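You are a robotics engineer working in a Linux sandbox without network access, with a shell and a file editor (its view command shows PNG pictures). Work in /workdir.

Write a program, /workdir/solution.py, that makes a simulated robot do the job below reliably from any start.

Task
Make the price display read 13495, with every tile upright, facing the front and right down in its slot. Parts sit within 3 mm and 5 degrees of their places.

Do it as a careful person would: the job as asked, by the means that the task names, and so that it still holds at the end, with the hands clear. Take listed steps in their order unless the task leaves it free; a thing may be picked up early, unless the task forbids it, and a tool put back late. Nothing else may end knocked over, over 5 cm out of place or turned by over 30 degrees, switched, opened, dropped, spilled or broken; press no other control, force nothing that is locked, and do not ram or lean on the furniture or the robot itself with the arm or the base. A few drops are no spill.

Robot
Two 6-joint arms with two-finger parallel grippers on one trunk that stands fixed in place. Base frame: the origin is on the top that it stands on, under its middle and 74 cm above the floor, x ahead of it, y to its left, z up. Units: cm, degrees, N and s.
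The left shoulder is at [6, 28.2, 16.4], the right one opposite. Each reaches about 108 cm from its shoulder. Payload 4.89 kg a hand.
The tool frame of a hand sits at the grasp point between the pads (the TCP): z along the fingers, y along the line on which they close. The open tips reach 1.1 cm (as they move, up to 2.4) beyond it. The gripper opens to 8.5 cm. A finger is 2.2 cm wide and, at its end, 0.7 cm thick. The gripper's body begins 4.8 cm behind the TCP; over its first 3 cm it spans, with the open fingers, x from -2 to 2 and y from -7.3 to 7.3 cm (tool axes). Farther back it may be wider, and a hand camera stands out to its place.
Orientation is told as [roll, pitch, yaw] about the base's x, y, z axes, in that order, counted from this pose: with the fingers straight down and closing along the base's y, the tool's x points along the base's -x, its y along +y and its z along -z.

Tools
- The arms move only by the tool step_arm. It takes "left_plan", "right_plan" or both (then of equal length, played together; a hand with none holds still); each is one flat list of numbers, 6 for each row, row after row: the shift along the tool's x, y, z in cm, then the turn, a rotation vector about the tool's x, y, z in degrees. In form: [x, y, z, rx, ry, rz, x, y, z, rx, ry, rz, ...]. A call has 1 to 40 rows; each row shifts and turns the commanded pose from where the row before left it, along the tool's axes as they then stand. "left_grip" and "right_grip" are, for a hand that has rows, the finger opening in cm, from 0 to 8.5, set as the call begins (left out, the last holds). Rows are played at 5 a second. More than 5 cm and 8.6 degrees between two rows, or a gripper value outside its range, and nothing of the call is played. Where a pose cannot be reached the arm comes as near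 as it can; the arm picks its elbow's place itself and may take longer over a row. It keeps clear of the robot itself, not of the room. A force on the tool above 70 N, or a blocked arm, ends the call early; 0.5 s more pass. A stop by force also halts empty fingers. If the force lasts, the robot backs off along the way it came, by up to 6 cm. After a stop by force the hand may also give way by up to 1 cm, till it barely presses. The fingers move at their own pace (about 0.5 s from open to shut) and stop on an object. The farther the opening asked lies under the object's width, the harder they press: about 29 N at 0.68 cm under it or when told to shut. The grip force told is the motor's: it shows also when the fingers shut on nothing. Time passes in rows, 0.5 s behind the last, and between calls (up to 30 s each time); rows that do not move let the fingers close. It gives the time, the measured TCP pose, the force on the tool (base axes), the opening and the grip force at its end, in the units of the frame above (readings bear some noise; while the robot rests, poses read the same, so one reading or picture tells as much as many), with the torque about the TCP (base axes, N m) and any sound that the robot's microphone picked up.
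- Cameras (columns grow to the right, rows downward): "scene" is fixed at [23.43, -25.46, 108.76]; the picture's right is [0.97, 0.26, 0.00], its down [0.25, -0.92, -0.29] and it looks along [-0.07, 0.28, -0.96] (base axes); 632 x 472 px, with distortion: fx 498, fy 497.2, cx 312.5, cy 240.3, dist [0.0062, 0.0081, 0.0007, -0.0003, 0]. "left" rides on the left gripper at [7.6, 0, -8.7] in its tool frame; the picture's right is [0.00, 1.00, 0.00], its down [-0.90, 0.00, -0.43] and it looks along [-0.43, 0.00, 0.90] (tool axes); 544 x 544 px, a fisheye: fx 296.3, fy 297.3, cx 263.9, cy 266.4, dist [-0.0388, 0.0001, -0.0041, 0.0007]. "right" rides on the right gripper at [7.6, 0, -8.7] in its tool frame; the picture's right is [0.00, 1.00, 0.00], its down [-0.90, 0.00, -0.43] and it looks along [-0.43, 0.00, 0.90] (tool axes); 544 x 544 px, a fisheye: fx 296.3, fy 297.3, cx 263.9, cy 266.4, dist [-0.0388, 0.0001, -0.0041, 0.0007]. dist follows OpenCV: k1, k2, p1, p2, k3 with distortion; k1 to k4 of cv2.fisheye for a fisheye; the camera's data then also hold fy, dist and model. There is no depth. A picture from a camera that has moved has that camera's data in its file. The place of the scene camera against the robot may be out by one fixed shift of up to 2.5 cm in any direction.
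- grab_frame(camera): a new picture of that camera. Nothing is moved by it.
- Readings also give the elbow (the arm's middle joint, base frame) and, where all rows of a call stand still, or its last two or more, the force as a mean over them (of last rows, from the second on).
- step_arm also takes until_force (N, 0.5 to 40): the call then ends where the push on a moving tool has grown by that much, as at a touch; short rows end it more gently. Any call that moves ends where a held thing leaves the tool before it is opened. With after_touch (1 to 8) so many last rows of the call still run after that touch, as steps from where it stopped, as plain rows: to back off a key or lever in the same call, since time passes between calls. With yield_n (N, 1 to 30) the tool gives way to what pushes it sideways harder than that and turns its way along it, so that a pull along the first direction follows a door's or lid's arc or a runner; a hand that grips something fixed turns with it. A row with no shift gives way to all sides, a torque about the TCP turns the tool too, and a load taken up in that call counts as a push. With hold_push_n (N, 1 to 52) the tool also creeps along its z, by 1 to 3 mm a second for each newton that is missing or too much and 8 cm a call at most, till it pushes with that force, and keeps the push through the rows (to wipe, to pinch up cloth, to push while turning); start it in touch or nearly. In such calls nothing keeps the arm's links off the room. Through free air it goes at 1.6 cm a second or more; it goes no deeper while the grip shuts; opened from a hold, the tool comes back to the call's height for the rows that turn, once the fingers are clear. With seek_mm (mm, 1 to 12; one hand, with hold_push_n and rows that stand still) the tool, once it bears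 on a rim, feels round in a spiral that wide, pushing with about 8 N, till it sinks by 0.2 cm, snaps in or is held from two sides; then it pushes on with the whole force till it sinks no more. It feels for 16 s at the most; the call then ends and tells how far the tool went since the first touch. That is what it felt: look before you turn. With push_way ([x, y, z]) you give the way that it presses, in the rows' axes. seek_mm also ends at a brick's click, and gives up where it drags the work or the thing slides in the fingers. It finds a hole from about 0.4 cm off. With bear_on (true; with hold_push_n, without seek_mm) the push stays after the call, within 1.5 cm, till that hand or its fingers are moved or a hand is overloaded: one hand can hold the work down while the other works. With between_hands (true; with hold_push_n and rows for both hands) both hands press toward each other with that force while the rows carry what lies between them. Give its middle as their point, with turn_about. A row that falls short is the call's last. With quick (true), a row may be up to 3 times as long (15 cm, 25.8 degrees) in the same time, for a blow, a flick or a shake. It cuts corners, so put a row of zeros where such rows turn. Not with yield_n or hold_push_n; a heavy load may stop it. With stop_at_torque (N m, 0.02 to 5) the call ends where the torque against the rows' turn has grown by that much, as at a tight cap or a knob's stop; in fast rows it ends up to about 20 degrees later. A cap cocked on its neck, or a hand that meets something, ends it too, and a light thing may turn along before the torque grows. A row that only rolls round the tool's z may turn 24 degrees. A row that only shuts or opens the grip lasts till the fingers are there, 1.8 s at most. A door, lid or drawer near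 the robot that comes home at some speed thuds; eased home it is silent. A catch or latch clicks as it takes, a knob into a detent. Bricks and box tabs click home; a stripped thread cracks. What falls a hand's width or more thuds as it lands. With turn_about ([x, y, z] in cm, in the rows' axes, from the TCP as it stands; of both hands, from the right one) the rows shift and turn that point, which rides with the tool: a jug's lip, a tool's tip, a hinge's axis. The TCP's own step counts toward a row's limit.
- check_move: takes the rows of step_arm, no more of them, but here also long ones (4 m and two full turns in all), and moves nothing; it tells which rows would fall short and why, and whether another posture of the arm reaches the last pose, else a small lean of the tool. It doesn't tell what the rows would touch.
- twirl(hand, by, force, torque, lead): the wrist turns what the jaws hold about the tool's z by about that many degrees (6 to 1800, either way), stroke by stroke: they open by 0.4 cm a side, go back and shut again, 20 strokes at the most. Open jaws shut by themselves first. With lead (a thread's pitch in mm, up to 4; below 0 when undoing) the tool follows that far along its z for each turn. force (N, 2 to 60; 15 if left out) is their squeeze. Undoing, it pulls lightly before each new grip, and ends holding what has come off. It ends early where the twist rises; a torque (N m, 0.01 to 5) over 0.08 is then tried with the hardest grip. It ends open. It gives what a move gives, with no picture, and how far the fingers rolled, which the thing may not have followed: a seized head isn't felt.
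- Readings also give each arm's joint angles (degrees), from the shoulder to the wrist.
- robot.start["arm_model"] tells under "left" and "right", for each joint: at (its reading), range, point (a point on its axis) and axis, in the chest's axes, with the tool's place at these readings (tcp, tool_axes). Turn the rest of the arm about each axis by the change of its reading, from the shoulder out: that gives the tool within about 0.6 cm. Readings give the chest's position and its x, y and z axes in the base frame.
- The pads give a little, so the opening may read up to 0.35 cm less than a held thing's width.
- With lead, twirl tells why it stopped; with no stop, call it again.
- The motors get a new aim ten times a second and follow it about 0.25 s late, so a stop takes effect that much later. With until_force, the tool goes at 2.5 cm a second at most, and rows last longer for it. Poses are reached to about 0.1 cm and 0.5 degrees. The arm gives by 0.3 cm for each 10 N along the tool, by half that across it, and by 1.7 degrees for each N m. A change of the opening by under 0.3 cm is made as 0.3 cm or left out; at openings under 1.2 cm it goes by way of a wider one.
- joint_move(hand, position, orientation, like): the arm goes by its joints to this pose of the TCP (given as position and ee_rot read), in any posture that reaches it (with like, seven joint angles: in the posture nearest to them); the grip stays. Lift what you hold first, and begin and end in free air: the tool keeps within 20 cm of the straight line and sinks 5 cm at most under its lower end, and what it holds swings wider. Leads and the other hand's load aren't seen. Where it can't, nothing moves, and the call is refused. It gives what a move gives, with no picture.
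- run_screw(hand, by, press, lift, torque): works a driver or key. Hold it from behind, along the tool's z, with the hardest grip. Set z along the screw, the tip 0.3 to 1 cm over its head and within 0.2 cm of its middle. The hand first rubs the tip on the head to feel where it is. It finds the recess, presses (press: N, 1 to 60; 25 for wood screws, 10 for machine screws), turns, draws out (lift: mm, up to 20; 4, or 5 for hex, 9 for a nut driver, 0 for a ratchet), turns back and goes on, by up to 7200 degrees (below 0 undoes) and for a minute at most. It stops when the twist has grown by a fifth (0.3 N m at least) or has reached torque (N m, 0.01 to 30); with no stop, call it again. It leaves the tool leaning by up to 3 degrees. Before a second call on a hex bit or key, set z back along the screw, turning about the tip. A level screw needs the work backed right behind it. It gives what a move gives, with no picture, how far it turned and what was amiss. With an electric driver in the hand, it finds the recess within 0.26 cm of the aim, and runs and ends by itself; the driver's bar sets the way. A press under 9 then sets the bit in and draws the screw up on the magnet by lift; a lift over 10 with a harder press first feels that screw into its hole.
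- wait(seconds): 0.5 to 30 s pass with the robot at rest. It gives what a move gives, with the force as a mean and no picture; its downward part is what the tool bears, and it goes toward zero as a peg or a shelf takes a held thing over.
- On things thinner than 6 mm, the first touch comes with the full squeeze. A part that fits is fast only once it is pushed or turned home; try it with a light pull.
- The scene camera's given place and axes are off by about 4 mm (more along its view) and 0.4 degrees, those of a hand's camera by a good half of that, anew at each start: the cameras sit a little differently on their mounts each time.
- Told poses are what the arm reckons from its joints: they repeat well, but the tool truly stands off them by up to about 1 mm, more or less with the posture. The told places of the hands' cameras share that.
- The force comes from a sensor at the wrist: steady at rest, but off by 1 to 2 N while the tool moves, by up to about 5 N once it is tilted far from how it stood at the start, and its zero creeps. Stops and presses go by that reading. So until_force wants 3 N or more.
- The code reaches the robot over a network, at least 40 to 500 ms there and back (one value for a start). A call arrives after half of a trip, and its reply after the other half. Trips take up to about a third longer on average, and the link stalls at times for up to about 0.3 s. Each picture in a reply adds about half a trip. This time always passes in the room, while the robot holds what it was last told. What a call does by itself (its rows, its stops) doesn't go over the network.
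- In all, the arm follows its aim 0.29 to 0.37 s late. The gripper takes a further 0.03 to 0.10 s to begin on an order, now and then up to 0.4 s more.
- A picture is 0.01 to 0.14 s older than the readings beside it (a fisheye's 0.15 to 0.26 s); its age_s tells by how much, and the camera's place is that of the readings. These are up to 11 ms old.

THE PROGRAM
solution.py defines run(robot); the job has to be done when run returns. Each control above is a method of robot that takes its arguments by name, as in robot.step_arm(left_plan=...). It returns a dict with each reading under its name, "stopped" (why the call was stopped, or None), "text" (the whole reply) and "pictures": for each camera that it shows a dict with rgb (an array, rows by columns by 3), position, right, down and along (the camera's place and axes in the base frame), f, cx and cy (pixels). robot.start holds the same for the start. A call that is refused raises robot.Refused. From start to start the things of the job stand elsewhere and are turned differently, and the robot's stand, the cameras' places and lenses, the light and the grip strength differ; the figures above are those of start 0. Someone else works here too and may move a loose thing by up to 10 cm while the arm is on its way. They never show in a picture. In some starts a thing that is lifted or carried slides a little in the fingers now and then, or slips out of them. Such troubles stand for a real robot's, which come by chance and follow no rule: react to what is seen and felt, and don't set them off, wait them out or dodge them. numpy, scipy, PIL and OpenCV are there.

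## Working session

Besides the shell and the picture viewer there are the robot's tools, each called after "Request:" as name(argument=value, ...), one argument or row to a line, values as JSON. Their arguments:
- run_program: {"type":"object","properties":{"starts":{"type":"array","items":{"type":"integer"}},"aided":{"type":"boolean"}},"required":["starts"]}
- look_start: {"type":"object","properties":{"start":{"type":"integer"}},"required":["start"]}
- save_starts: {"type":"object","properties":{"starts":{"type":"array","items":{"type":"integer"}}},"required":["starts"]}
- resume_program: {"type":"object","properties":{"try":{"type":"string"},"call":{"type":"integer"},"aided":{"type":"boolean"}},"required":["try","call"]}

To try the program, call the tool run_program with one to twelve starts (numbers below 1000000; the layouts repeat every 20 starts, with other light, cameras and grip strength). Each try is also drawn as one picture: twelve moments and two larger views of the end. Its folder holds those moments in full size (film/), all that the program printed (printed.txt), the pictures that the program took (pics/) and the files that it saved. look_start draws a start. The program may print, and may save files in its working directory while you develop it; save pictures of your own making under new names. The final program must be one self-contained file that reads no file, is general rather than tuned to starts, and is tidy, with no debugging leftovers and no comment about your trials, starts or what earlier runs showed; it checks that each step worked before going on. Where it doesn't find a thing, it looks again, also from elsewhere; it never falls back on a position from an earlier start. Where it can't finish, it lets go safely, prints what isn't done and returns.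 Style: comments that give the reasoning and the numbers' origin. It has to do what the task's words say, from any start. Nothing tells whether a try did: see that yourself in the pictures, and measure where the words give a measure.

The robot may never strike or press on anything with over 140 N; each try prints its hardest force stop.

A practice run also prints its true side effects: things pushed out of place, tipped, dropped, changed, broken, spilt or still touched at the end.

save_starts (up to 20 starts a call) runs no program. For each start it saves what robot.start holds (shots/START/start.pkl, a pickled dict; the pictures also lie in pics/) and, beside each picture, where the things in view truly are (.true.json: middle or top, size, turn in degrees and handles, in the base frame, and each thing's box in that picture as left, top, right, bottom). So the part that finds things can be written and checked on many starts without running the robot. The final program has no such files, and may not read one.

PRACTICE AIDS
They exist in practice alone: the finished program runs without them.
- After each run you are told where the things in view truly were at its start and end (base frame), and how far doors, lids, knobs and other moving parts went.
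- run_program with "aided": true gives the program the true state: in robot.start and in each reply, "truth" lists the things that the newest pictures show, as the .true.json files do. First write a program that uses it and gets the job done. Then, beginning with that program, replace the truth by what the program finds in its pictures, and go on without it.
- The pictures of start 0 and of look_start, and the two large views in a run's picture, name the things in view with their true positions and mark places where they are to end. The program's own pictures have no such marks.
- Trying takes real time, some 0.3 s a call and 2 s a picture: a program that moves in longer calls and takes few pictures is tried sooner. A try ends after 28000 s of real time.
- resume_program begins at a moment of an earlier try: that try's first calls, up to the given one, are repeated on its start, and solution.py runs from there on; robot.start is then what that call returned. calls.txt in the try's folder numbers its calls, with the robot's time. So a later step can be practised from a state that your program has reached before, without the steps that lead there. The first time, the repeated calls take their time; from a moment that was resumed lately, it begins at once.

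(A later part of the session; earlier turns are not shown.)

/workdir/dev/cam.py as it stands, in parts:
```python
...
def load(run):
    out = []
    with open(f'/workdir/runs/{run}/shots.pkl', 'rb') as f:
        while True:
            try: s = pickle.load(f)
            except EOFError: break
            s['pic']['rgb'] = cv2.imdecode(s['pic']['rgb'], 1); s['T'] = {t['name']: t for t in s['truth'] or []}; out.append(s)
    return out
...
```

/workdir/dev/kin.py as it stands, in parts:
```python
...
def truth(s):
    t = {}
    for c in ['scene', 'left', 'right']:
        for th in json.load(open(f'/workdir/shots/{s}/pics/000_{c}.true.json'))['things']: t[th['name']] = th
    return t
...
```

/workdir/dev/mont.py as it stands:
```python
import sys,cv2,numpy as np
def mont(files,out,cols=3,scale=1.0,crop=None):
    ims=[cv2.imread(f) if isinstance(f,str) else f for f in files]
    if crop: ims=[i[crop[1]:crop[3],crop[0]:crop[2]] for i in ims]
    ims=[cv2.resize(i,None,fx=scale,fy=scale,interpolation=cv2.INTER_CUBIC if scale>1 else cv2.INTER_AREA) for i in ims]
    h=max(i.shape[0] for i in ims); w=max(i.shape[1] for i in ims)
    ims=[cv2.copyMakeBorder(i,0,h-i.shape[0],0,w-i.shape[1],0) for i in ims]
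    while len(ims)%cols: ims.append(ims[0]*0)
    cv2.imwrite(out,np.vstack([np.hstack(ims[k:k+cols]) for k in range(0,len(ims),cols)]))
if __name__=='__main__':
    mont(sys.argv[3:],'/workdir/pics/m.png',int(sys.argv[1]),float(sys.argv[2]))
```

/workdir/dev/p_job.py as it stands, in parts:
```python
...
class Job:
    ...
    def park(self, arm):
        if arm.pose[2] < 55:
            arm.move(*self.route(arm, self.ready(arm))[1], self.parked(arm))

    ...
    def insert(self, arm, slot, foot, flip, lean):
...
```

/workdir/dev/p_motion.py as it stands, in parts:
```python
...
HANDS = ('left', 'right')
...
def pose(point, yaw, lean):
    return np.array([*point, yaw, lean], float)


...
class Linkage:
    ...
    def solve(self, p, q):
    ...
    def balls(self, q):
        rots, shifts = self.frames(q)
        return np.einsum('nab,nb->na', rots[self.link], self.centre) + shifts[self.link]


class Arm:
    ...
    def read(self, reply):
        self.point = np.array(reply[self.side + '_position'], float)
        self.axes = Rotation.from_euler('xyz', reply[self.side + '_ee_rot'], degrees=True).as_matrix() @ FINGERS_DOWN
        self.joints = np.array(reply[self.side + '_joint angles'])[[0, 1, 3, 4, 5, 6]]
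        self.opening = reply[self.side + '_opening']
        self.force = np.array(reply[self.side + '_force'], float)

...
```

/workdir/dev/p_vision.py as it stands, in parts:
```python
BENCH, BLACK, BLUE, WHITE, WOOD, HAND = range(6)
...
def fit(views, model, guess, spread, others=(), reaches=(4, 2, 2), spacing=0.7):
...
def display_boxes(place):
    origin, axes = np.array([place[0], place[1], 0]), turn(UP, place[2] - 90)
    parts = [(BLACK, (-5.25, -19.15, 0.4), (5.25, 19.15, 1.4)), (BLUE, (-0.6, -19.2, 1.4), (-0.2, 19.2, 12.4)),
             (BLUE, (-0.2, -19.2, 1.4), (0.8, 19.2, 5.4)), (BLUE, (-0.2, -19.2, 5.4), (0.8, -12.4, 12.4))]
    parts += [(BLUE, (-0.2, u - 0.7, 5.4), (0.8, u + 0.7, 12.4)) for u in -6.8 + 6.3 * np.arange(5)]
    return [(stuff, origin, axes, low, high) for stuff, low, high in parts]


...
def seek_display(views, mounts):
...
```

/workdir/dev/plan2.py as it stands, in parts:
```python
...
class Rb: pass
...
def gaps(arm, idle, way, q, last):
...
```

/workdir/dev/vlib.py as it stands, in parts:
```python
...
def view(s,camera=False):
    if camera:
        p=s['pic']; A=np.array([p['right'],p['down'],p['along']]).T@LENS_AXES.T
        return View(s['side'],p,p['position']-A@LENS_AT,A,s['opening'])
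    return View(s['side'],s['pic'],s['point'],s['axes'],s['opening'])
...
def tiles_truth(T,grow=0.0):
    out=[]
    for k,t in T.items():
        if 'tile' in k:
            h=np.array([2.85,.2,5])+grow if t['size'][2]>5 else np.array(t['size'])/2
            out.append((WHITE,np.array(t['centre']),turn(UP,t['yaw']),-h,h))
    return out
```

```bash
cd /workdir; cat dev/vlib.py; cat dev/kin.py | head -40; ls runs/009_start13 runs/009_start13/*
```

```text
import sys; sys.path.insert(0,'/workdir/dev')
import numpy as np, cv2, pickle, time
from scipy.ndimage import gaussian_filter, gaussian_filter1d, maximum_filter1d
np.set_printoptions(suppress=True,linewidth=170,precision=3)
from cam import load,label,bright,grid
from mont import mont
def log(*a): pass
exec(open('/workdir/dev/p_motion.py').read()); exec(open('/workdir/dev/p_vision.py').read())
def view(s,camera=False):
    if camera:
        p=s['pic']; A=np.array([p['right'],p['down'],p['along']]).T@LENS_AXES.T
        return View(s['side'],p,p['position']-A@LENS_AT,A,s['opening'])
    return View(s['side'],s['pic'],s['point'],s['axes'],s['opening'])
RUNS=[f'007_start{i}' for i in range(10)]+[f'008_start{i}' for i in (0,1,4,10,11,12,13,14)]+['005_start4','005_start16']
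def tiles_truth(T,grow=0.0):
    out=[]
    for k,t in T.items():
        if 'tile' in k:
            h=np.array([2.85,.2,5])+grow if t['size'][2]>5 else np.array(t['size'])/2
            out.append((WHITE,np.array(t['centre']),turn(UP,t['yaw']),-h,h))
    return out
import numpy as np, pickle, json
from scipy.spatial.transform import Rotation as Rot
UP = np.array([0., 0., 1.])
def turn(axis, deg):
    x, y, z = axis; K = np.array([[0, -z, y], [z, 0, -x], [-y, x, 0]]); a = np.radians(deg)
    return np.eye(3) + np.sin(a) * K + (1 - np.cos(a)) * K @ K
def unit(v): return v / np.linalg.norm(v)
class Kin:
    def __init__(s, start, side):
        m = start['arm_model'][side]; J = [0, 1, 3, 4, 5, 6]
        o = np.array(start['chest position'])
        s.at = np.array(m['at'])[J]; s.range = np.array(m['range'])[J]
        s.pt = np.array(m['point'])[J] + o; s.ax = np.array([unit(np.array(m['axis'][j])) for j in J])
        s.tcp = np.array(m['tcp']) + o; s.R = Rot.from_matrix(np.array(m['tool_axes']).T).as_matrix()
        base, sh, el, w1, w2, fl = s.pt
        out = unit(sh - base); el2 = el + out * np.dot(sh - el, out); z = s.R[:, 2]; w3 = fl - 10 * z
        rods = [(0, base - 12 * UP, base + 2 * UP, 6.5), (1, base, sh + 2.5 * out, 6.3), (1, sh, el2, 5.0), (2, el, el2 + 2 * out, 6.0), (2, el, w1, 4.2),
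                (3, w1 - 2 * out, w2 + 1.5*out, 4.5), (4, w2 - 2 * unit(w3 - w2), w3, 4.5), (4, w3 - 2 * z, fl, 4.5)]
        t = lambda *p: s.tcp + s.R @ p
        rods += [(5, fl, t(0, 0, -8), 4.0), (5, t(0, -4.5, -6), t(0, 4.5, -6), 2.0), (5, t(7.6, 0, -9.7), t(4, 0, -12), 2.8), (5, t(0,0,-4), t(0,0,-1), 2.0)]
        s.link, s.ball, s.rad = [], [], []
        for l, a, b, r in rods:
            for k in np.linspace(0, 1, int(np.linalg.norm(b - a) / 2.5) + 2):
                s.link.append(l); s.ball.append(a + k * (b - a)); s.rad.append(r)
        s.link, s.ball, s.rad = map(np.array, (s.link, s.ball, s.rad))
    def frames(s, q):
        R, t, F = np.eye(3), np.zeros(3), []
        for j in range(6):
            Q = turn(s.ax[j], q[j] - s.at[j]); t = t + R @ (s.pt[j] - Q @ s.pt[j]); R = R @ Q; F.append((R, t))
        return F
    def ik(s, p, R, q):
        q = np.array(q, float)
        for _ in range(25):
            F = s.frames(q); tcp = F[5][0] @ s.tcp + F[5][1]
            e = np.r_[p - tcp, 30 * Rot.from_matrix(R @ (F[5][0] @ s.R).T).as_rotvec()]
            if np.linalg.norm(e) < 0.02:
                return q if np.all((q > s.range[:, 0] + 3) & (q < s.range[:, 1] - 3)) else None
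            A = np.array([f[0] @ a for f, a in zip(F, s.ax)]); P = np.array([f[0] @ b + f[1] for f, b in zip(F, s.pt)])
            Jm = np.c_[np.cross(A, tcp - P), 30 * A].T
            d = np.degrees(np.linalg.solve(Jm.T @ Jm + 0.1 * np.eye(6), Jm.T @ e)); q += d * min(1, 20 / np.abs(d).max())
runs/009_start13/calls.txt
runs/009_start13/film.png
runs/009_start13/log.txt
runs/009_start13/printed.txt
runs/009_start13/shots.pkl
runs/009_start13/solution.py

runs/009_start13:
calls.txt
film
film.png
log.txt
pics
printed.txt
shots.pkl
solution.py

runs/009_start13/film:
00_0s.png
01_7s.png
02_7s.png
03_14s.png
04_22s.png
05_29s.png
06_29s.png
07_39s.png
08_47s.png
09_53s.png
10_53s.png
11_57s.png

runs/009_start13/pics:
000_left.json
000_left.png
000_right.json
000_right.png
000_scene.json
000_scene.png
006_left.json
006_left.png
011_right.json
011_right.png
016_left.json
016_left.png
018_left.json
018_left.png
021_left.json
021_left.png
023_left.json
023_left.png
```

```bash
cd /workdir; for s in 3 4 10; do echo == $s; grep -v '^move\|^travel' runs/009_start$s/log.txt | cut -c1-220; done
```

```text
== 3
tiles {7: [33.6, -4.8, 5.8], 5: [33.7, 29.7, 5.8], 1: [33.7, 14.7, 5.8], 8: [33.7, 22.3, 5.8], 3: [34.1, 37.3, 5.8], 4: [33.9, -12.4, 5.8], 9: [33.9, -27.3, 5.8], 2: [33.9, -19.8, 5.8]}
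tiles {9: [34.4, -27.1, 5.8], 2: [34.4, -19.5, 5.8], 7: [34.0, -4.4, 5.8], 4: [34.4, -12.1, 5.8], 1: [34.1, 15.1, 5.8], 8: [34.1, 22.7, 5.8]}
seek 0.7504346 (np.float64(19.0), np.float64(3.0), 102)
refit [-0.82  0.27  1.44] [ 18.18   3.27 103.44] share 0.7
calibrated [ 1.8330e+01  3.1400e+00  1.0295e+02  2.4000e-01  3.0000e-02 -1.3000e-01
 -2.0000e-02  8.0000e-02 -2.0000e-01  8.0000e-02 -1.2000e-01  1.0000e-01
 -2.9000e-01 -1.7000e-01 -1.0000e-02] 0.8892061679040548 10
=== plan 0 left 0 0 room 5.5
inspect 1 1 0.91 0.95 [33.78 14.65  5.81] [ 0.2 -2.1  0.1]
refit [ 0.01 -0.06  0.  ] [ 18.34   3.08 102.95] share 0.86
drop -0.20000000000000995
refit [-0.01 -0.01 -0.02] [ 18.34   3.08 102.93] share 0.9
lowered foot z 6.05 [-0.1 -0.3 -0.1]
refit [-0.03  0.03 -0.03] [ 18.31   3.1  102.9 ] share 0.86
   slot 0 1 0.95 0.95 height -0.07
=== plan 1 left 0 -30 room 2.4
inspect 3 3 0.93 0.97 [34.18 37.22  5.8 ] [-0.3  2.1 -0.4]
refit [ 0.12 -0.21 -0.09] [ 18.42   2.9  102.82] share 0.78
drop -0.07500000000001039
refit [-0.05  0.08  0.07] [ 18.37   2.98 102.89] share 0.78
lowered foot z 6.03 [-3.1 -0.1  2.6]
refit [-0.06  0.18  0.03] [ 18.31   3.17 102.92] share 0.86
   slot 0 1 0.94 0.95 height -0.08
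   slot 1 3 0.95 0.96 height -0.06
=== plan 2 right -180 0 room 5.3
inspect 4 4 0.92 0.95 [ 34.1  -12.24   5.8 ] [-1.2  2.5  0.6]
refit [-0.04  0.04 -0.17] [ 18.28   3.21 102.75] share 0.83
drop 0.374999999999988
refit [ 0.01 -0.01 -0.  ] [ 18.29   3.2  102.75] share 0.87
lowered foot z 7.87 [ 0.8 -3.7 -1.2]
refit [ 0.06 -0.12  0.08] [ 18.35   3.09 102.83] share 0.94
   slot 0 1 0.95 0.95 height -0.02
   slot 1 3 0.96 0.95 height -0.0
   slot 2 4 0.94 0.94 height 0.03
=== plan 3 right 0 0 room 4.9
inspect 9 9 0.89 0.97 [ 34.1  -27.18   5.81] [ 0.2  2.  -0.3]
refit [-0.06  0.09  0.01] [ 18.29   3.18 102.84] share 0.85
drop 0.19999999999998863
refit [0.   0.01 0.06] [ 18.3    3.18 102.9 ] share 0.83
lowered foot z 5.62 [ 0.1 -0.2  0.5]
refit [ 0.09 -0.12 -0.03] [ 18.38   3.06 102.86] share 0.95
   slot 0 1 0.95 0.94 height -0.01
   slot 1 3 0.96 0.95 height 0.01
   slot 2 4 0.95 0.95 height 0.04
   slot 3 9 0.96 0.97 height 0.03
=== plan 4 left 0 -15 room 3.2
inspect 5 5 0.82 0.96 [33.81 29.69  5.8 ] [ 0.1 -1.9 -0.5]
refit [-0.03  0.    0.05] [ 18.35   3.06 102.92] share 0.7
drop -0.12500000000001021
refit [-0.01  0.06 -0.  ] [ 18.34   3.12 102.91] share 0.72
lowered foot z 6.21 [-1.4 -0.4  0.6]
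refit [-0.03  0.02  0.04] [ 18.31   3.14 102.95] share 0.89
   slot 0 1 0.94 0.96 height -0.08
   slot 1 3 0.95 0.96 height -0.05
   slot 2 4 0.95 0.95 height -0.01
   slot 3 9 0.97 0.97 height -0.01
   slot 4 5 0.94 0.95 height -0.05
== 4
tiles {7: [33.9, 5.2, 5.8], 5: [33.9, 39.9, 5.8], 3: [34.3, 47.4, 5.8], 2: [34.3, -9.8, 5.8], 9: [34.3, -17.2, 5.8], 1: [34.0, 24.7, 5.8], 4: [34.3, -2.2, 5.8], 8: [33.9, 32.3, 5.8]}
tiles {9: [34.3, -17.0, 5.8], 2: [34.4, -9.5, 5.8], 7: [33.9, 5.9, 5.8], 4: [34.3, -1.7, 5.8], 1: [34.1, 25.4, 5.8]}
seek 0.7073302 (np.float64(17.5), np.float64(13.5), 94)
refit [-0.67 -0.22  1.03] [16.83 13.28 95.03] share 0.85
calibrated [ 1.693e+01  1.309e+01  9.494e+01  1.200e-01  1.000e-02 -2.000e-02
 -1.400e-01 -5.000e-02  1.000e-02 -6.000e-02  1.300e-01  4.700e-01
 -1.600e-01 -3.000e-02 -2.000e-02] 0.8819910514541387 10
=== plan 0 left 0 0 room 2.1
inspect 1 1 0.91 0.95 [33.8  24.63  5.81] [ 0.1 -2.2  0.1]
refit [-0.01 -0.03 -0.01] [16.93 13.05 94.94] share 0.85
drop -0.3250000000000095
refit [ 0.01 -0.05 -0.01] [16.93 13.01 94.92] share 0.85
lowered foot z 6.2 [0.2 0.1 0.3]
refit [-0.01  0.04  0.13] [16.92 13.05 95.06] share 0.87
   slot 0 1 0.94 0.94 height 0.01
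=== plan 1 right 0 -30 room 1.9
inspect 3 3 0.9 0.97 [34.12 47.24  5.81] [-0.5  2.1 -0.4]
refit [ 0.03 -0.05 -0.13] [16.95 13.   94.92] share 0.72
drop -0.1000000000000103
refit [-0.01 -0.   -0.03] [16.94 12.99 94.89] share 0.79
lowered foot z 6.16 [-0.4 -2.1 -0.6]
refit [0.01 0.11 0.08] [16.95 13.1  94.98] share 0.86
   slot 0 1 0.93 0.93 height -0.04
   slot 1 3 0.96 0.96 height -0.03
=== plan 2 right 0 -15 room 3.3
inspect 4 4 0.9 0.96 [34.08 -2.25  5.8 ] [ 0.1  2.6 -0.3]
refit [-0.01 -0.13 -0.04] [16.94 12.97 94.94] share 0.79
drop -1.0658141036401503e-14
refit [-0.02  0.02 -0.01] [16.92 12.99 94.92] share 0.81
lowered foot z 5.96 [ 0.9 -0.8  0.1]
refit [ 0.03  0.06 -0.01] [16.95 13.06 94.91] share 0.87
   slot 0 1 0.93 0.93 height -0.03
   slot 1 3 0.97 0.96 height -0.02
   slot 2 4 0.95 0.95 height 0.01
=== plan 3 left 0 -15 room 1.4
inspect 9 9 0.91 0.97 [ 34.09 -17.25   5.8 ] [-0.2  2.1 -0.4]
refit [-0.01 -0.02 -0.06] [16.94 13.03 94.86] share 0.71
drop 0.049999999999989164
refit [-0.02  0.    0.01] [16.92 13.03 94.87] share 0.79
lowered foot z 6.03 [-0.3  1.2  0.3]
refit [0.04 0.05 0.1 ] [16.96 13.09 94.96] share 0.89
   slot 0 1 0.94 0.94 height -0.01
   slot 1 3 0.96 0.95 height 0.0
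   slot 2 4 0.95 0.94 height 0.04
   slot 3 9 0.95 0.96 height 0.03
=== plan 4 left 0 -30 room 1.6
inspect 5 5 0.87 0.96 [33.83 39.64  5.81] [-0.1 -2.  -0.6]
refit [-0.   -0.12 -0.03] [16.96 12.96 94.93] share 0.76
drop -0.12500000000001021
refit [-0.    0.01  0.02] [16.96 12.98 94.95] share 0.77
lowered foot z 6.07 [-1.2  2.2  0.4]
refit [-0.01  0.13 -0.01] [16.95 13.11 94.95] share 0.86
   slot 0 1 0.94 0.94 height -0.01
   slot 1 3 0.96 0.96 height -0.0
   slot 2 4 0.95 0.94 height 0.04
   slot 3 9 0.95 0.96 height 0.03
   slot 4 5 0.94 0.94 height -0.0
== 10
tiles {7: [29.4, 0.7, 5.8], 1: [29.4, 20.0, 5.8], 3: [29.5, 42.5, 5.8], 5: [29.2, 35.0, 5.8], 4: [29.6, -6.8, 5.8], 9: [29.8, -21.5, 5.8], 8: [29.3, 27.5, 5.8], 2: [29.6, -14.1, 5.8]}
tiles {7: [29.0, 0.5, 5.8], 9: [29.5, -21.8, 5.8], 1: [29.2, 19.5, 5.8], 8: [29.0, 27.2, 5.8], 4: [29.3, -6.9, 5.8], 2: [29.5, -14.4, 5.8]}
seek 0.72180754 (np.float64(18.0), np.float64(8.5), 96)
refit [-0.54 -0.12  0.53] [17.46  8.38 96.53] share 0.88
calibrated [ 1.717e+01  8.080e+00  9.580e+01  1.000e-01  2.100e-01 -2.500e-01
 -9.000e-02 -2.900e-01  7.000e-02  4.000e-02  2.100e-01 -4.800e-01
 -9.000e-02  1.000e-01 -4.000e-02] 0.9139715394566623 10
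=== plan 0 left 0 0 room 4.8
inspect 1 1 0.91 0.96 [28.78 19.68  5.81] [-0.3 -2.3  0.2]
refit [-0.02 -0.04  0.15] [17.15  8.04 95.94] share 0.86
drop -0.40000000000000924
refit [ 0.01 -0.02 -0.04] [17.16  8.02 95.91] share 0.89
lowered foot z 6.48 [ 0.9 -4.9  1.3]
refit [-0.01  0.17  0.03] [17.15  8.19 95.94] share 0.9
   slot 0 1 0.95 0.95 height 0.01
=== plan 1 right 0 -30 room 1.3
inspect 3 3 0.87 0.97 [29.11 42.22  5.8 ] [-0.3  2.3 -0.2]
refit [ 0.02 -0.34 -0.19] [17.17  7.85 95.75] share 0.72
drop -0.07500000000001039
refit [-0.03  0.04 -0.  ] [17.14  7.89 95.75] share 0.76
lowered foot z 6.1 [ 1.5 -0.9  0. ]
refit [-0.12  0.14 -0.08] [17.02  8.02 95.67] share 0.95
   slot 0 1 0.96 0.94 height -0.02
   slot 1 3 0.97 0.97 height -0.04
=== plan 2 right 0 0 room 4.9
inspect 4 4 0.91 0.96 [29.1 -7.2  5.8] [-0.3  2.5 -0.1]
refit [0.07 0.05 0.08] [17.1   8.07 95.74] share 0.8
drop 0.049999999999989164
refit [-0.01  0.02 -0.01] [17.08  8.09 95.73] share 0.8
lowered foot z 5.95 [ 0.4 -0.7  0.2]
refit [-0.05 -0.02  0.06] [17.03  8.07 95.79] share 0.93
   slot 0 1 0.96 0.95 height -0.02
   slot 1 3 0.96 0.96 height -0.03
   slot 2 4 0.95 0.94 height 0.03
=== plan 3 right 0 -15 room 2.0
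inspect 9 9 0.85 0.97 [ 29.07 -22.16   5.81] [-0.1  2.3 -0.2]
refit [ 0.08 -0.12 -0.14] [17.11  7.95 95.65] share 0.86
drop -1.0658141036401503e-14
refit [0.   0.   0.02] [17.11  7.95 95.68] share 0.81
lowered foot z 5.88 [ 0.9 -0.6 -0.2]
refit [-0.07  0.1   0.04] [17.05  8.05 95.72] share 0.96
   slot 0 1 0.96 0.95 height -0.03
   slot 1 3 0.97 0.97 height -0.04
   slot 2 4 0.95 0.94 height 0.03
   slot 3 9 0.95 0.97 height 0.01
=== plan 4 left 0 -30 room 3.1
inspect 5 5 0.91 0.96 [28.78 34.69  5.81] [-0.1 -1.9 -0.5]
refit [0.17 0.01 0.14] [17.21  8.06 95.86] share 0.79
drop -0.1000000000000103
refit [ 0.   -0.02 -0.07] [17.22  8.04 95.79] share 0.81
lowered foot z 6.11 [1.4 0.9 0.3]
refit [-0.07  0.19 -0.05] [17.15  8.22 95.74] share 0.97
   slot 0 1 0.94 0.96 height -0.01
   slot 1 3 0.96 0.96 height 0.0
   slot 2 4 0.93 0.95 height 0.05
   slot 3 9 0.95 0.96 height 0.05
   slot 4 5 0.94 0.96 height -0.01
```

```bash
cd /workdir; cat > /tmp/a.py <<'E'
import sys; sys.path.insert(0,'/workdir/dev')
from vlib import *
S=load('009_start13')
for s in S:
    T=s['truth']
    print(s['tag'],s['side'],s['point'], [(k,np.round(t['centre'],2).tolist(),t['yaw']) for k,t in (T.items() if T else []) if 'disp' in k])
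import kin
print({k:(t['centre'],t['yaw']) for k,t in kin.truth(13).items() if 'disp' in k})
im=np.vstack([np.hstack([s['pic']['rgb'] for s in S[:3]]),np.hstack([s['pic']['rgb'] for s in S[3:6]])])
cv2.imwrite('/tmp/m.png',im[...,::-1])
E
python /tmp/a.py; cat dev/cam.py | head -40
```

```text
import numpy as np, cv2, pickle
def project(pic, P):
    P = np.asarray(P, float)
    M = np.array([pic['right'], pic['down'], pic['along']], float)
    q = (P - pic['position']) @ M.T
    x, y, z = q[..., 0], q[..., 1], q[..., 2]
    k = pic['dist']
    if pic['model'] == 'fisheye':
        r = np.maximum(np.hypot(x, y), 1e-9); t = np.arctan2(r, z); t2 = t * t
        s = t * (1 + t2 * (k[0] + t2 * (k[1] + t2 * (k[2] + t2 * k[3])))) / r
        a, b = x * s, y * s
    else:
        x, y = x / z, y / z; r2 = x * x + y * y
        s = 1 + r2 * (k[0] + r2 * (k[1] + r2 * k[4]))
        a = x * s + 2 * k[2] * x * y + k[3] * (r2 + 2 * x * x); b = y * s + k[2] * (r2 + 2 * y * y) + 2 * k[3] * x * y
    return np.stack([pic['f'] * a + pic['cx'], pic['fy'] * b + pic['cy']], -1)
def rect(pic, o, e1, e2, r1, r2, res, interp=cv2.INTER_CUBIC):
    a = np.arange(r1[0], r1[1], res); b = np.arange(r2[0], r2[1], res)
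    P = o + a[None, :, None] * e1 + b[:, None, None] * e2
    uv = project(pic, P).astype(np.float32)
    return cv2.remap(pic['rgb'], uv[..., 0], uv[..., 1], interp)
def grid(im, r1, r2, res, step=1.0, sgn=1):
    im = np.ascontiguousarray(im[..., ::-1])
    for v in np.arange(np.ceil(r1[0] / step) * step, r1[1], step):
        x = int(round((v - r1[0]) / res)); cv2.line(im, (x, 0), (x, 10), (0, 0, 255)); cv2.putText(im, f'{v:g}', (x + 2, 20), 0, 0.4, (0, 0, 255))
    for v in np.arange(np.ceil(r2[0] / step) * step, r2[1], step):
        y = int(round((v - r2[0]) / res)); cv2.line(im, (0, y), (10, y), (0, 0, 255)); cv2.putText(im, f'{sgn*v:g}', (12, y + 4), 0, 0.4, (0, 0, 255))
    return im
def bright(im, g=0.55): return (255 * (im / 255.0) ** g).astype(np.uint8)
def load(run):
    out = []
    with open(f'/workdir/runs/{run}/shots.pkl', 'rb') as f:
        while True:
            try: s = pickle.load(f)
            except EOFError: break
            s['pic']['rgb'] = cv2.imdecode(s['pic']['rgb'], 1); s['T'] = {t['name']: t for t in s['truth'] or []}; out.append(s)
    return out
def label(s):
    im = np.ascontiguousarray(s['pic']['rgb'][..., ::-1]); cv2.putText(im, s['side'][0] + ' ' + s['tag'], (3, 15), 0, 0.5, (0, 255, 255)); return imTraceback (most recent call last):
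  File "/tmp/a.py", line 6, in <module>
    print(s['tag'],s['side'],s['point'], [(k,np.round(t['centre'],2).tolist(),t['yaw']) for k,t in (T.items() if T else []) if 'disp' in k])
                                                                                                    ^^^^^^^
AttributeError: 'list' object has no attribute 'items'
```

View /tmp/m.png

```text
The path /tmp/m.png does not exist. Please provide a valid path.
```

```bash
cd /workdir; sed -i "s/T=s\['truth'\]/T=s['T']/" /tmp/a.py; python /tmp/a.py; cat runs/009_start13/printed.txt | tail -20
```

```text
survey left [51.96 13.94 31.97] [('price display', [13.2, -3.4, 6.2], 88.0)]
survey right [ 52.05 -13.94  31.94] [('price display', [13.2, -3.4, 6.2], 88.0)]
cal left [16.87 -3.56 20.99] [('price display', [13.2, -3.4, 6.2], 88.0)]
cal left [14.68 -7.45 20.99] [('price display', [13.2, -3.4, 6.2], 88.0)]
cal left [16.87 -3.51 23.03] [('price display', [13.2, -3.4, 6.2], 88.0)]
cal left [15.14  0.64 20.98] [('price display', [13.2, -3.4, 6.2], 88.0)]
{'price display': ([13.2, -3.4, 6.2], 88.0)}
Traceback (most recent call last):
  File "solution.py", line 710, in run
    job.calibrate()
    ~~~~~~~~~~~~~^^
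  File "solution.py", line 553, in calibrate
    raise Setback('the pictures of the display do not agree')
<run_path>.Setback: the pictures of the display do not agree
```

View /tmp/m.png

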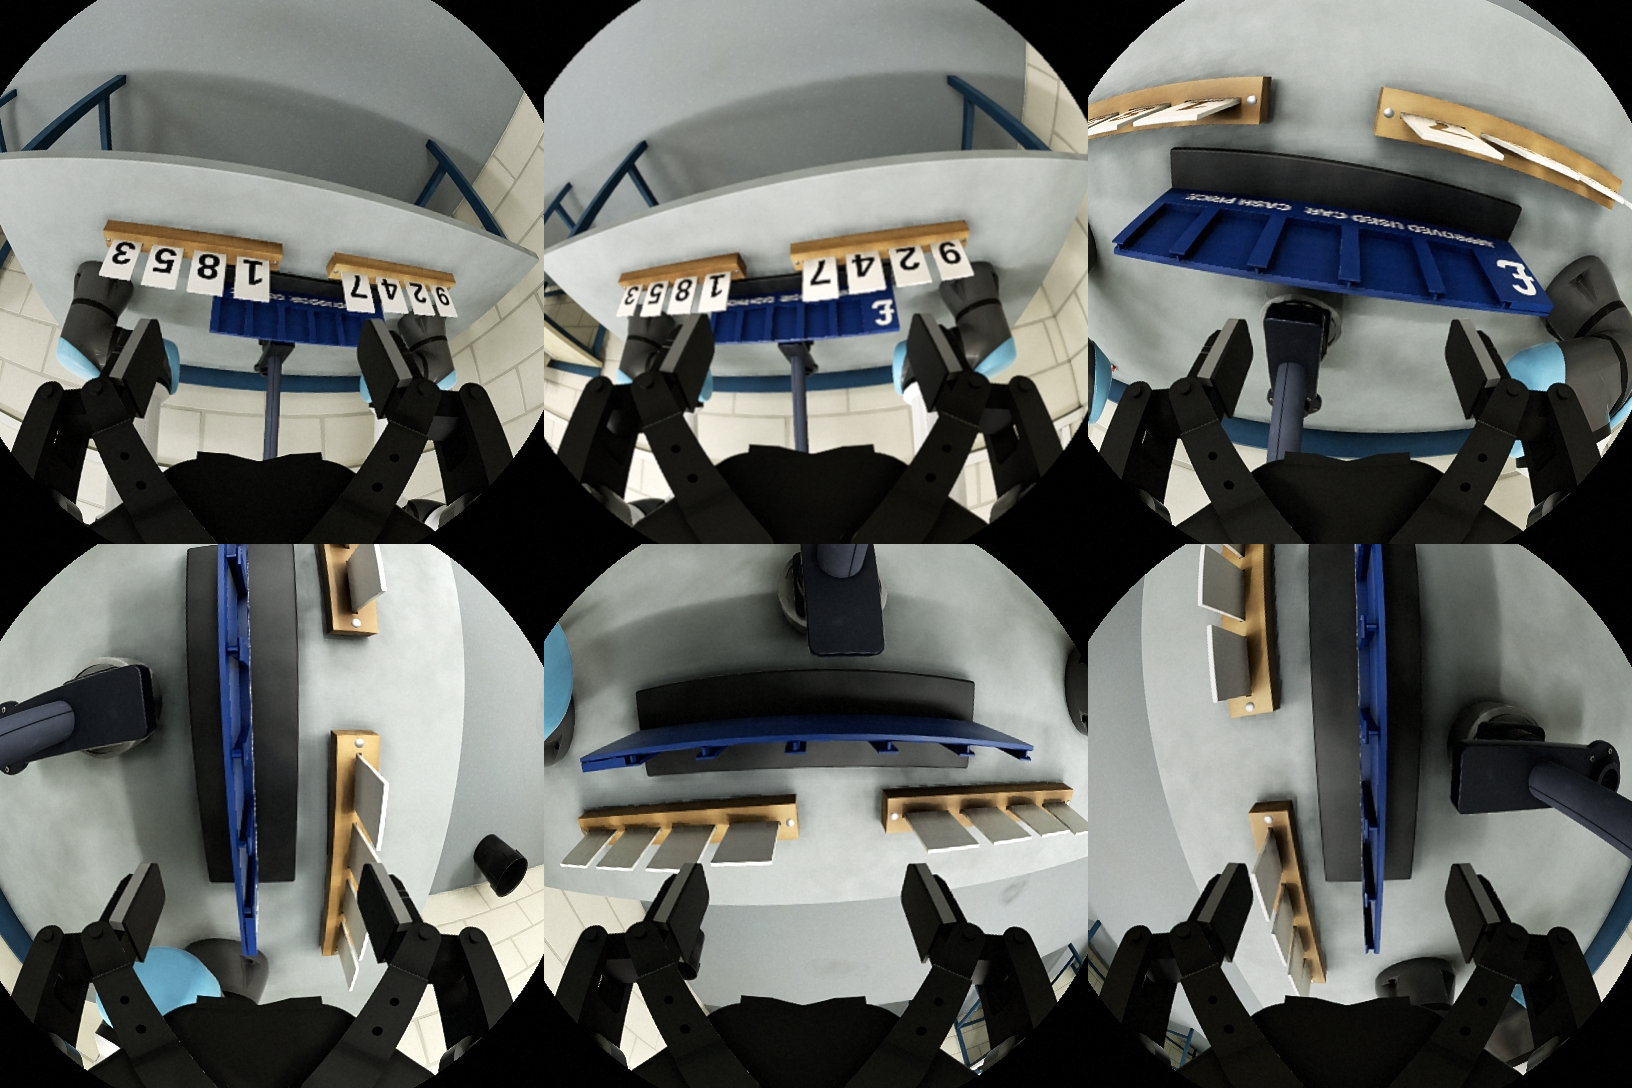

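```bash
cd /workdir
cat dev/plan2.py | head -50; cat > /tmp/a.py <<'E'
import sys; sys.path.insert(0,'/workdir/dev')
from vlib import *
S=load('009_start13'); V=[view(s) for s in S]; M={h:np.zeros(6) for h in HANDS}
for idx in ([0,1],[0,1,2],[0,1,3],[0,1,4],[0,3],[3]):
    print(idx,seek_display([V[i] for i in idx],M))
for dx in (-4,0,2,4,6):
    t=time.time(); print(dx, fit(V[:2],lambda x:(display_boxes(x),M),[9.5+dx,-2,86],[3,3,6],[],(8,4,4)),time.time()-t)
for r in ('009_start3','009_start4','009_start10'):
    S=load(r)
    print(r,[ (s['tag'],round(fit([view(s)],lambda x:(display_boxes(x),M),[*s['T']['price display']['centre'][:2],s['T']['price display']['yaw']],[.5,.5,1],[(HAND,)+b[1:] for b in tiles_truth(s['T'],0.3)],(5,2,2))[1],2)) for s in S if s['tag'] in('hover','front')])
E
python /tmp/a.py
```

```text
from vlib import *
from kin import truth
class Rb: pass
def box_gap(B, c, yaw, half):
    return np.linalg.norm(np.maximum(np.abs((B - c) @ turn(UP, yaw)) - half, 0), axis=1)
need=np.array([1.0,4.0,4.5,2.5,2,0])
def gaps(arm, idle, way, q, last):
    k = arm.linkage; worst=np.ones(6)*99
    for g in way:
        for p in between(last, g, 6, 20):
            q = k.solve(p, q)
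            if q is None: return -np.ones(6)*99,None
            B = k.balls(q); a, b = k.link >= 4, k.link <= 1; m=k.link<5
            worst = np.minimum(worst, [(box_gap(B[m], c + 7.5 * UP, yaw, [19.2, .8, 7.5]) - k.radius[m]).min(),(np.linalg.norm(B[a][:, None] - B[b], axis=2) - k.radius[a][:, None] - k.radius[b]).min(),
                (np.linalg.norm(B[:, None] - idle[0], axis=2) - k.radius[:, None] - idle[1]).min(),
                (np.linalg.norm(B[:, :2] - [-3, 0], axis=1) - k.radius - 2.5).min(), (B[:,0]-k.radius).min()-(RX-65.5), 70-((B[:,1]-RY)+k.radius)[k.link>1].max()])
        last = g
    return worst-need,q
f=lambda g: f"{g.min():.1f}{'dsopwh'[g.argmin()]}"
for st in range(20):
    rb=Rb(); rb.start=pickle.load(open(f'/workdir/shots/{st}/start.pkl','rb')); T=truth(st)
    arms=[Arm(rb,h) for h in HANDS]
    d=T['price display']; c=np.array(d['centre'])*[1,1,0]; yaw=d['yaw']; M=turn(UP,yaw); u,n=M[:,0],-M[:,1]
    RX=round(T['digit one tile']['centre'][0]); RY=T['digit one tile']['centre'][1]-9.7
    out=[]; Q={a.side:a.joints for a in arms}
    ready=lambda a:pose([54,22*a.sign,48],0,0); park=lambda a:pose([56,24.5*a.sign,70],0,-70)
    for a in sorted(arms,key=lambda a:a.point[1]*a.sign):
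        o=arms[a.side=='left']; idle=(o.linkage.balls(Q[o.side]),o.linkage.radius)
        g0,_=gaps(a,idle,[a.pose],a.joints,a.pose); g,q=gaps(a,idle,[ready(a)],a.joints,a.pose); g2,Q[a.side]=gaps(a,idle,[park(a)],q,ready(a)); a.qr=q
        out.append(f"{a.side[0]}{np.round(a.point).astype(int).tolist()}{np.round(rb.start[a.side+'_ee_rot']).astype(int).tolist()} {f(g0)} {f(g)} {f(g2)}")
    for a in arms:
        o=arms[a.side=='left']; idle=(o.linkage.balls(Q[o.side]),o.linkage.radius)
        g,q=gaps(a,idle,[pose([54,14*a.sign,36],0,0),pose([54,14*a.sign,36],-168*a.sign,0),pose([52,14*a.sign,32],-168*a.sign,-25)],a.qr,ready(a)); out.append('sv '+f(g))
    print(st,c[:2],yaw,RX,' | '.join(out))
[0, 1] (np.float32(0.7315569), (np.float64(9.5), np.float64(-2.0), 86))
[0, 1, 2] (np.float32(0.7297265), (np.float64(12.0), np.float64(-3.5), 88))
[0, 1, 3] (np.float32(0.56311846), (np.float64(13.5), np.float64(-3.5), 88))
[0, 1, 4] (np.float32(0.56795067), (np.float64(13.5), np.float64(-3.5), 90))
[0, 3] (np.float32(0.48537517), (np.float64(12.0), np.float64(-3.5), 86))
[3] (np.float32(0.39554858), (np.float64(13.0), np.float64(-14.5), 86))
-4 (array([ 3.313, -2.941, 87.384]), np.float64(0.2926829268292683)) 0.03881192207336426
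0 (array([ 9.045, -2.998, 87.678]), np.float64(0.31645569620253167)) 0.038030147552490234
2 (array([12.223, -2.807, 79.705]), np.float64(0.1722689075630252)) 0.040666818618774414
4 (array([12.835, -1.715, 86.536]), np.float64(0.32926829268292684)) 0.04056596755981445
6 (array([14.353, -3.199, 86.34 ]), np.float64(0.10526315789473684)) 0.04096698760986328
009_start3 [('front', np.float64(0.87)), ('hover', np.float64(0.89)), ('front', np.float64(0.82)), ('hover', np.float64(0.82)), ('front', np.float64(0.79)), ('hover', np.float64(0.8)), ('front', np.float64(0.81)), ('hover', np.float64(0.87)), ('front', np.float64(0.7)), ('hover', np.float64(0.81))]
009_start4 [('front', np.float64(0.81)), ('hover', np.float64(0.9)), ('front', np.float64(0.62)), ('hover', np.float64(0.95)), ('front', np.float64(0.61)), ('hover', np.float64(0.93)), ('front', np.float64(0.73)), ('hover', np.float64(0.91)), ('front', np.float64(0.76)), ('hover', np.float64(0.84))]
009_start10 [('front', np.float64(0.9)), ('hover', np.float64(0.93)), ('front', np.float64(0.68)), ('hover', np.float64(0.65)), ('front', np.float64(0.73)), ('hover', np.float64(0.62)), ('front', np.float64(0.69)), ('hover', np.float64(0.39)), ('front', np.float64(0.72)), ('hover', np.float64(0.8))]
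```

```bash
cd /workdir/dev; python - <<'E'
src=open('plan2.py').read().split("for st in range(20):")[0]
exec(src)
for cand in [(38,14,42),(34,14,42),(34,8,42),(30,14,42),(30,4,44),(42,14,42),(36,30,42),(36,-10,42)]:
  out=[]
  for st in range(20):
    rb=Rb(); rb.start=pickle.load(open(f'/workdir/shots/{st}/start.pkl','rb')); T=truth(st)
    arms=[Arm(rb,h) for h in HANDS]
    d=T['price display']; c=np.array(d['centre'])*[1,1,0]; yaw=d['yaw']
    RX=round(T['digit one tile']['centre'][0]); RY=T['digit one tile']['centre'][1]-9.7
    ready=lambda a:pose([54,22*a.sign,48],0,0); park=lambda a:pose([56,24.5*a.sign,70],0,-70)
    for a in arms:
        a.qr=a.linkage.solve(ready(a),a.joints); a.qp=a.linkage.solve(park(a),a.qr)
    for a in arms:
        o=arms[a.side=='left']; idle=(o.linkage.balls(o.qp),o.linkage.radius)
        g,q=gaps(a,idle,[pose([cand[0],cand[1]*a.sign,cand[2]],-90*a.sign,0),pose([52,14*a.sign,32],-168*a.sign,-25)],a.qr,ready(a)); out.append(g)
  out=np.array(out); print(cand, 'left',out[0::2].min(0).round(1),'right',out[1::2].min(0).round(1))
E
```

```text
(38, 14, 42) left [ 2.2 23.7 24.9 15.3  6.  19.5] right [ 2.  23.7 24.9 15.3  6.  78.1]
(34, 14, 42) left [ 2.3 23.6 24.3 15.3  2.8 18. ] right [ 2.1 23.7 24.3 15.3  2.8 78.1]
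(34, 8, 42) left [ 2.7 23.7 18.3 15.3  5.5 19.1] right [ 2.5 23.7 18.3 15.3  5.5 73.5]
(30, 14, 42) left [ 2.3 23.5 24.  15.3 -0.  16.2] right [ 2.1 23.5 24.  15.3 -0.  78.1]
(30, 4, 44) left [ 2.7 23.7 14.  15.3  5.4 19.2] right [ 2.5 23.7 14.  15.3  5.3 69.5]
(42, 14, 42) left [ 2.2 23.7 24.2 15.3  9.3 20.9] right [ 2.  23.7 24.2 15.3  9.3 78.1]
(36, 30, 42) left [-1.1 23.4 28.3 15.3  1.4 21.3] right [-1.3 23.4 28.3 15.3  1.4 78.1]
(36, -10, 42) left [ 2.8 23.7  1.4 13.1  7.2 23.3] right [ 2.6 23.7  1.4 13.1  7.2 55.5]
```

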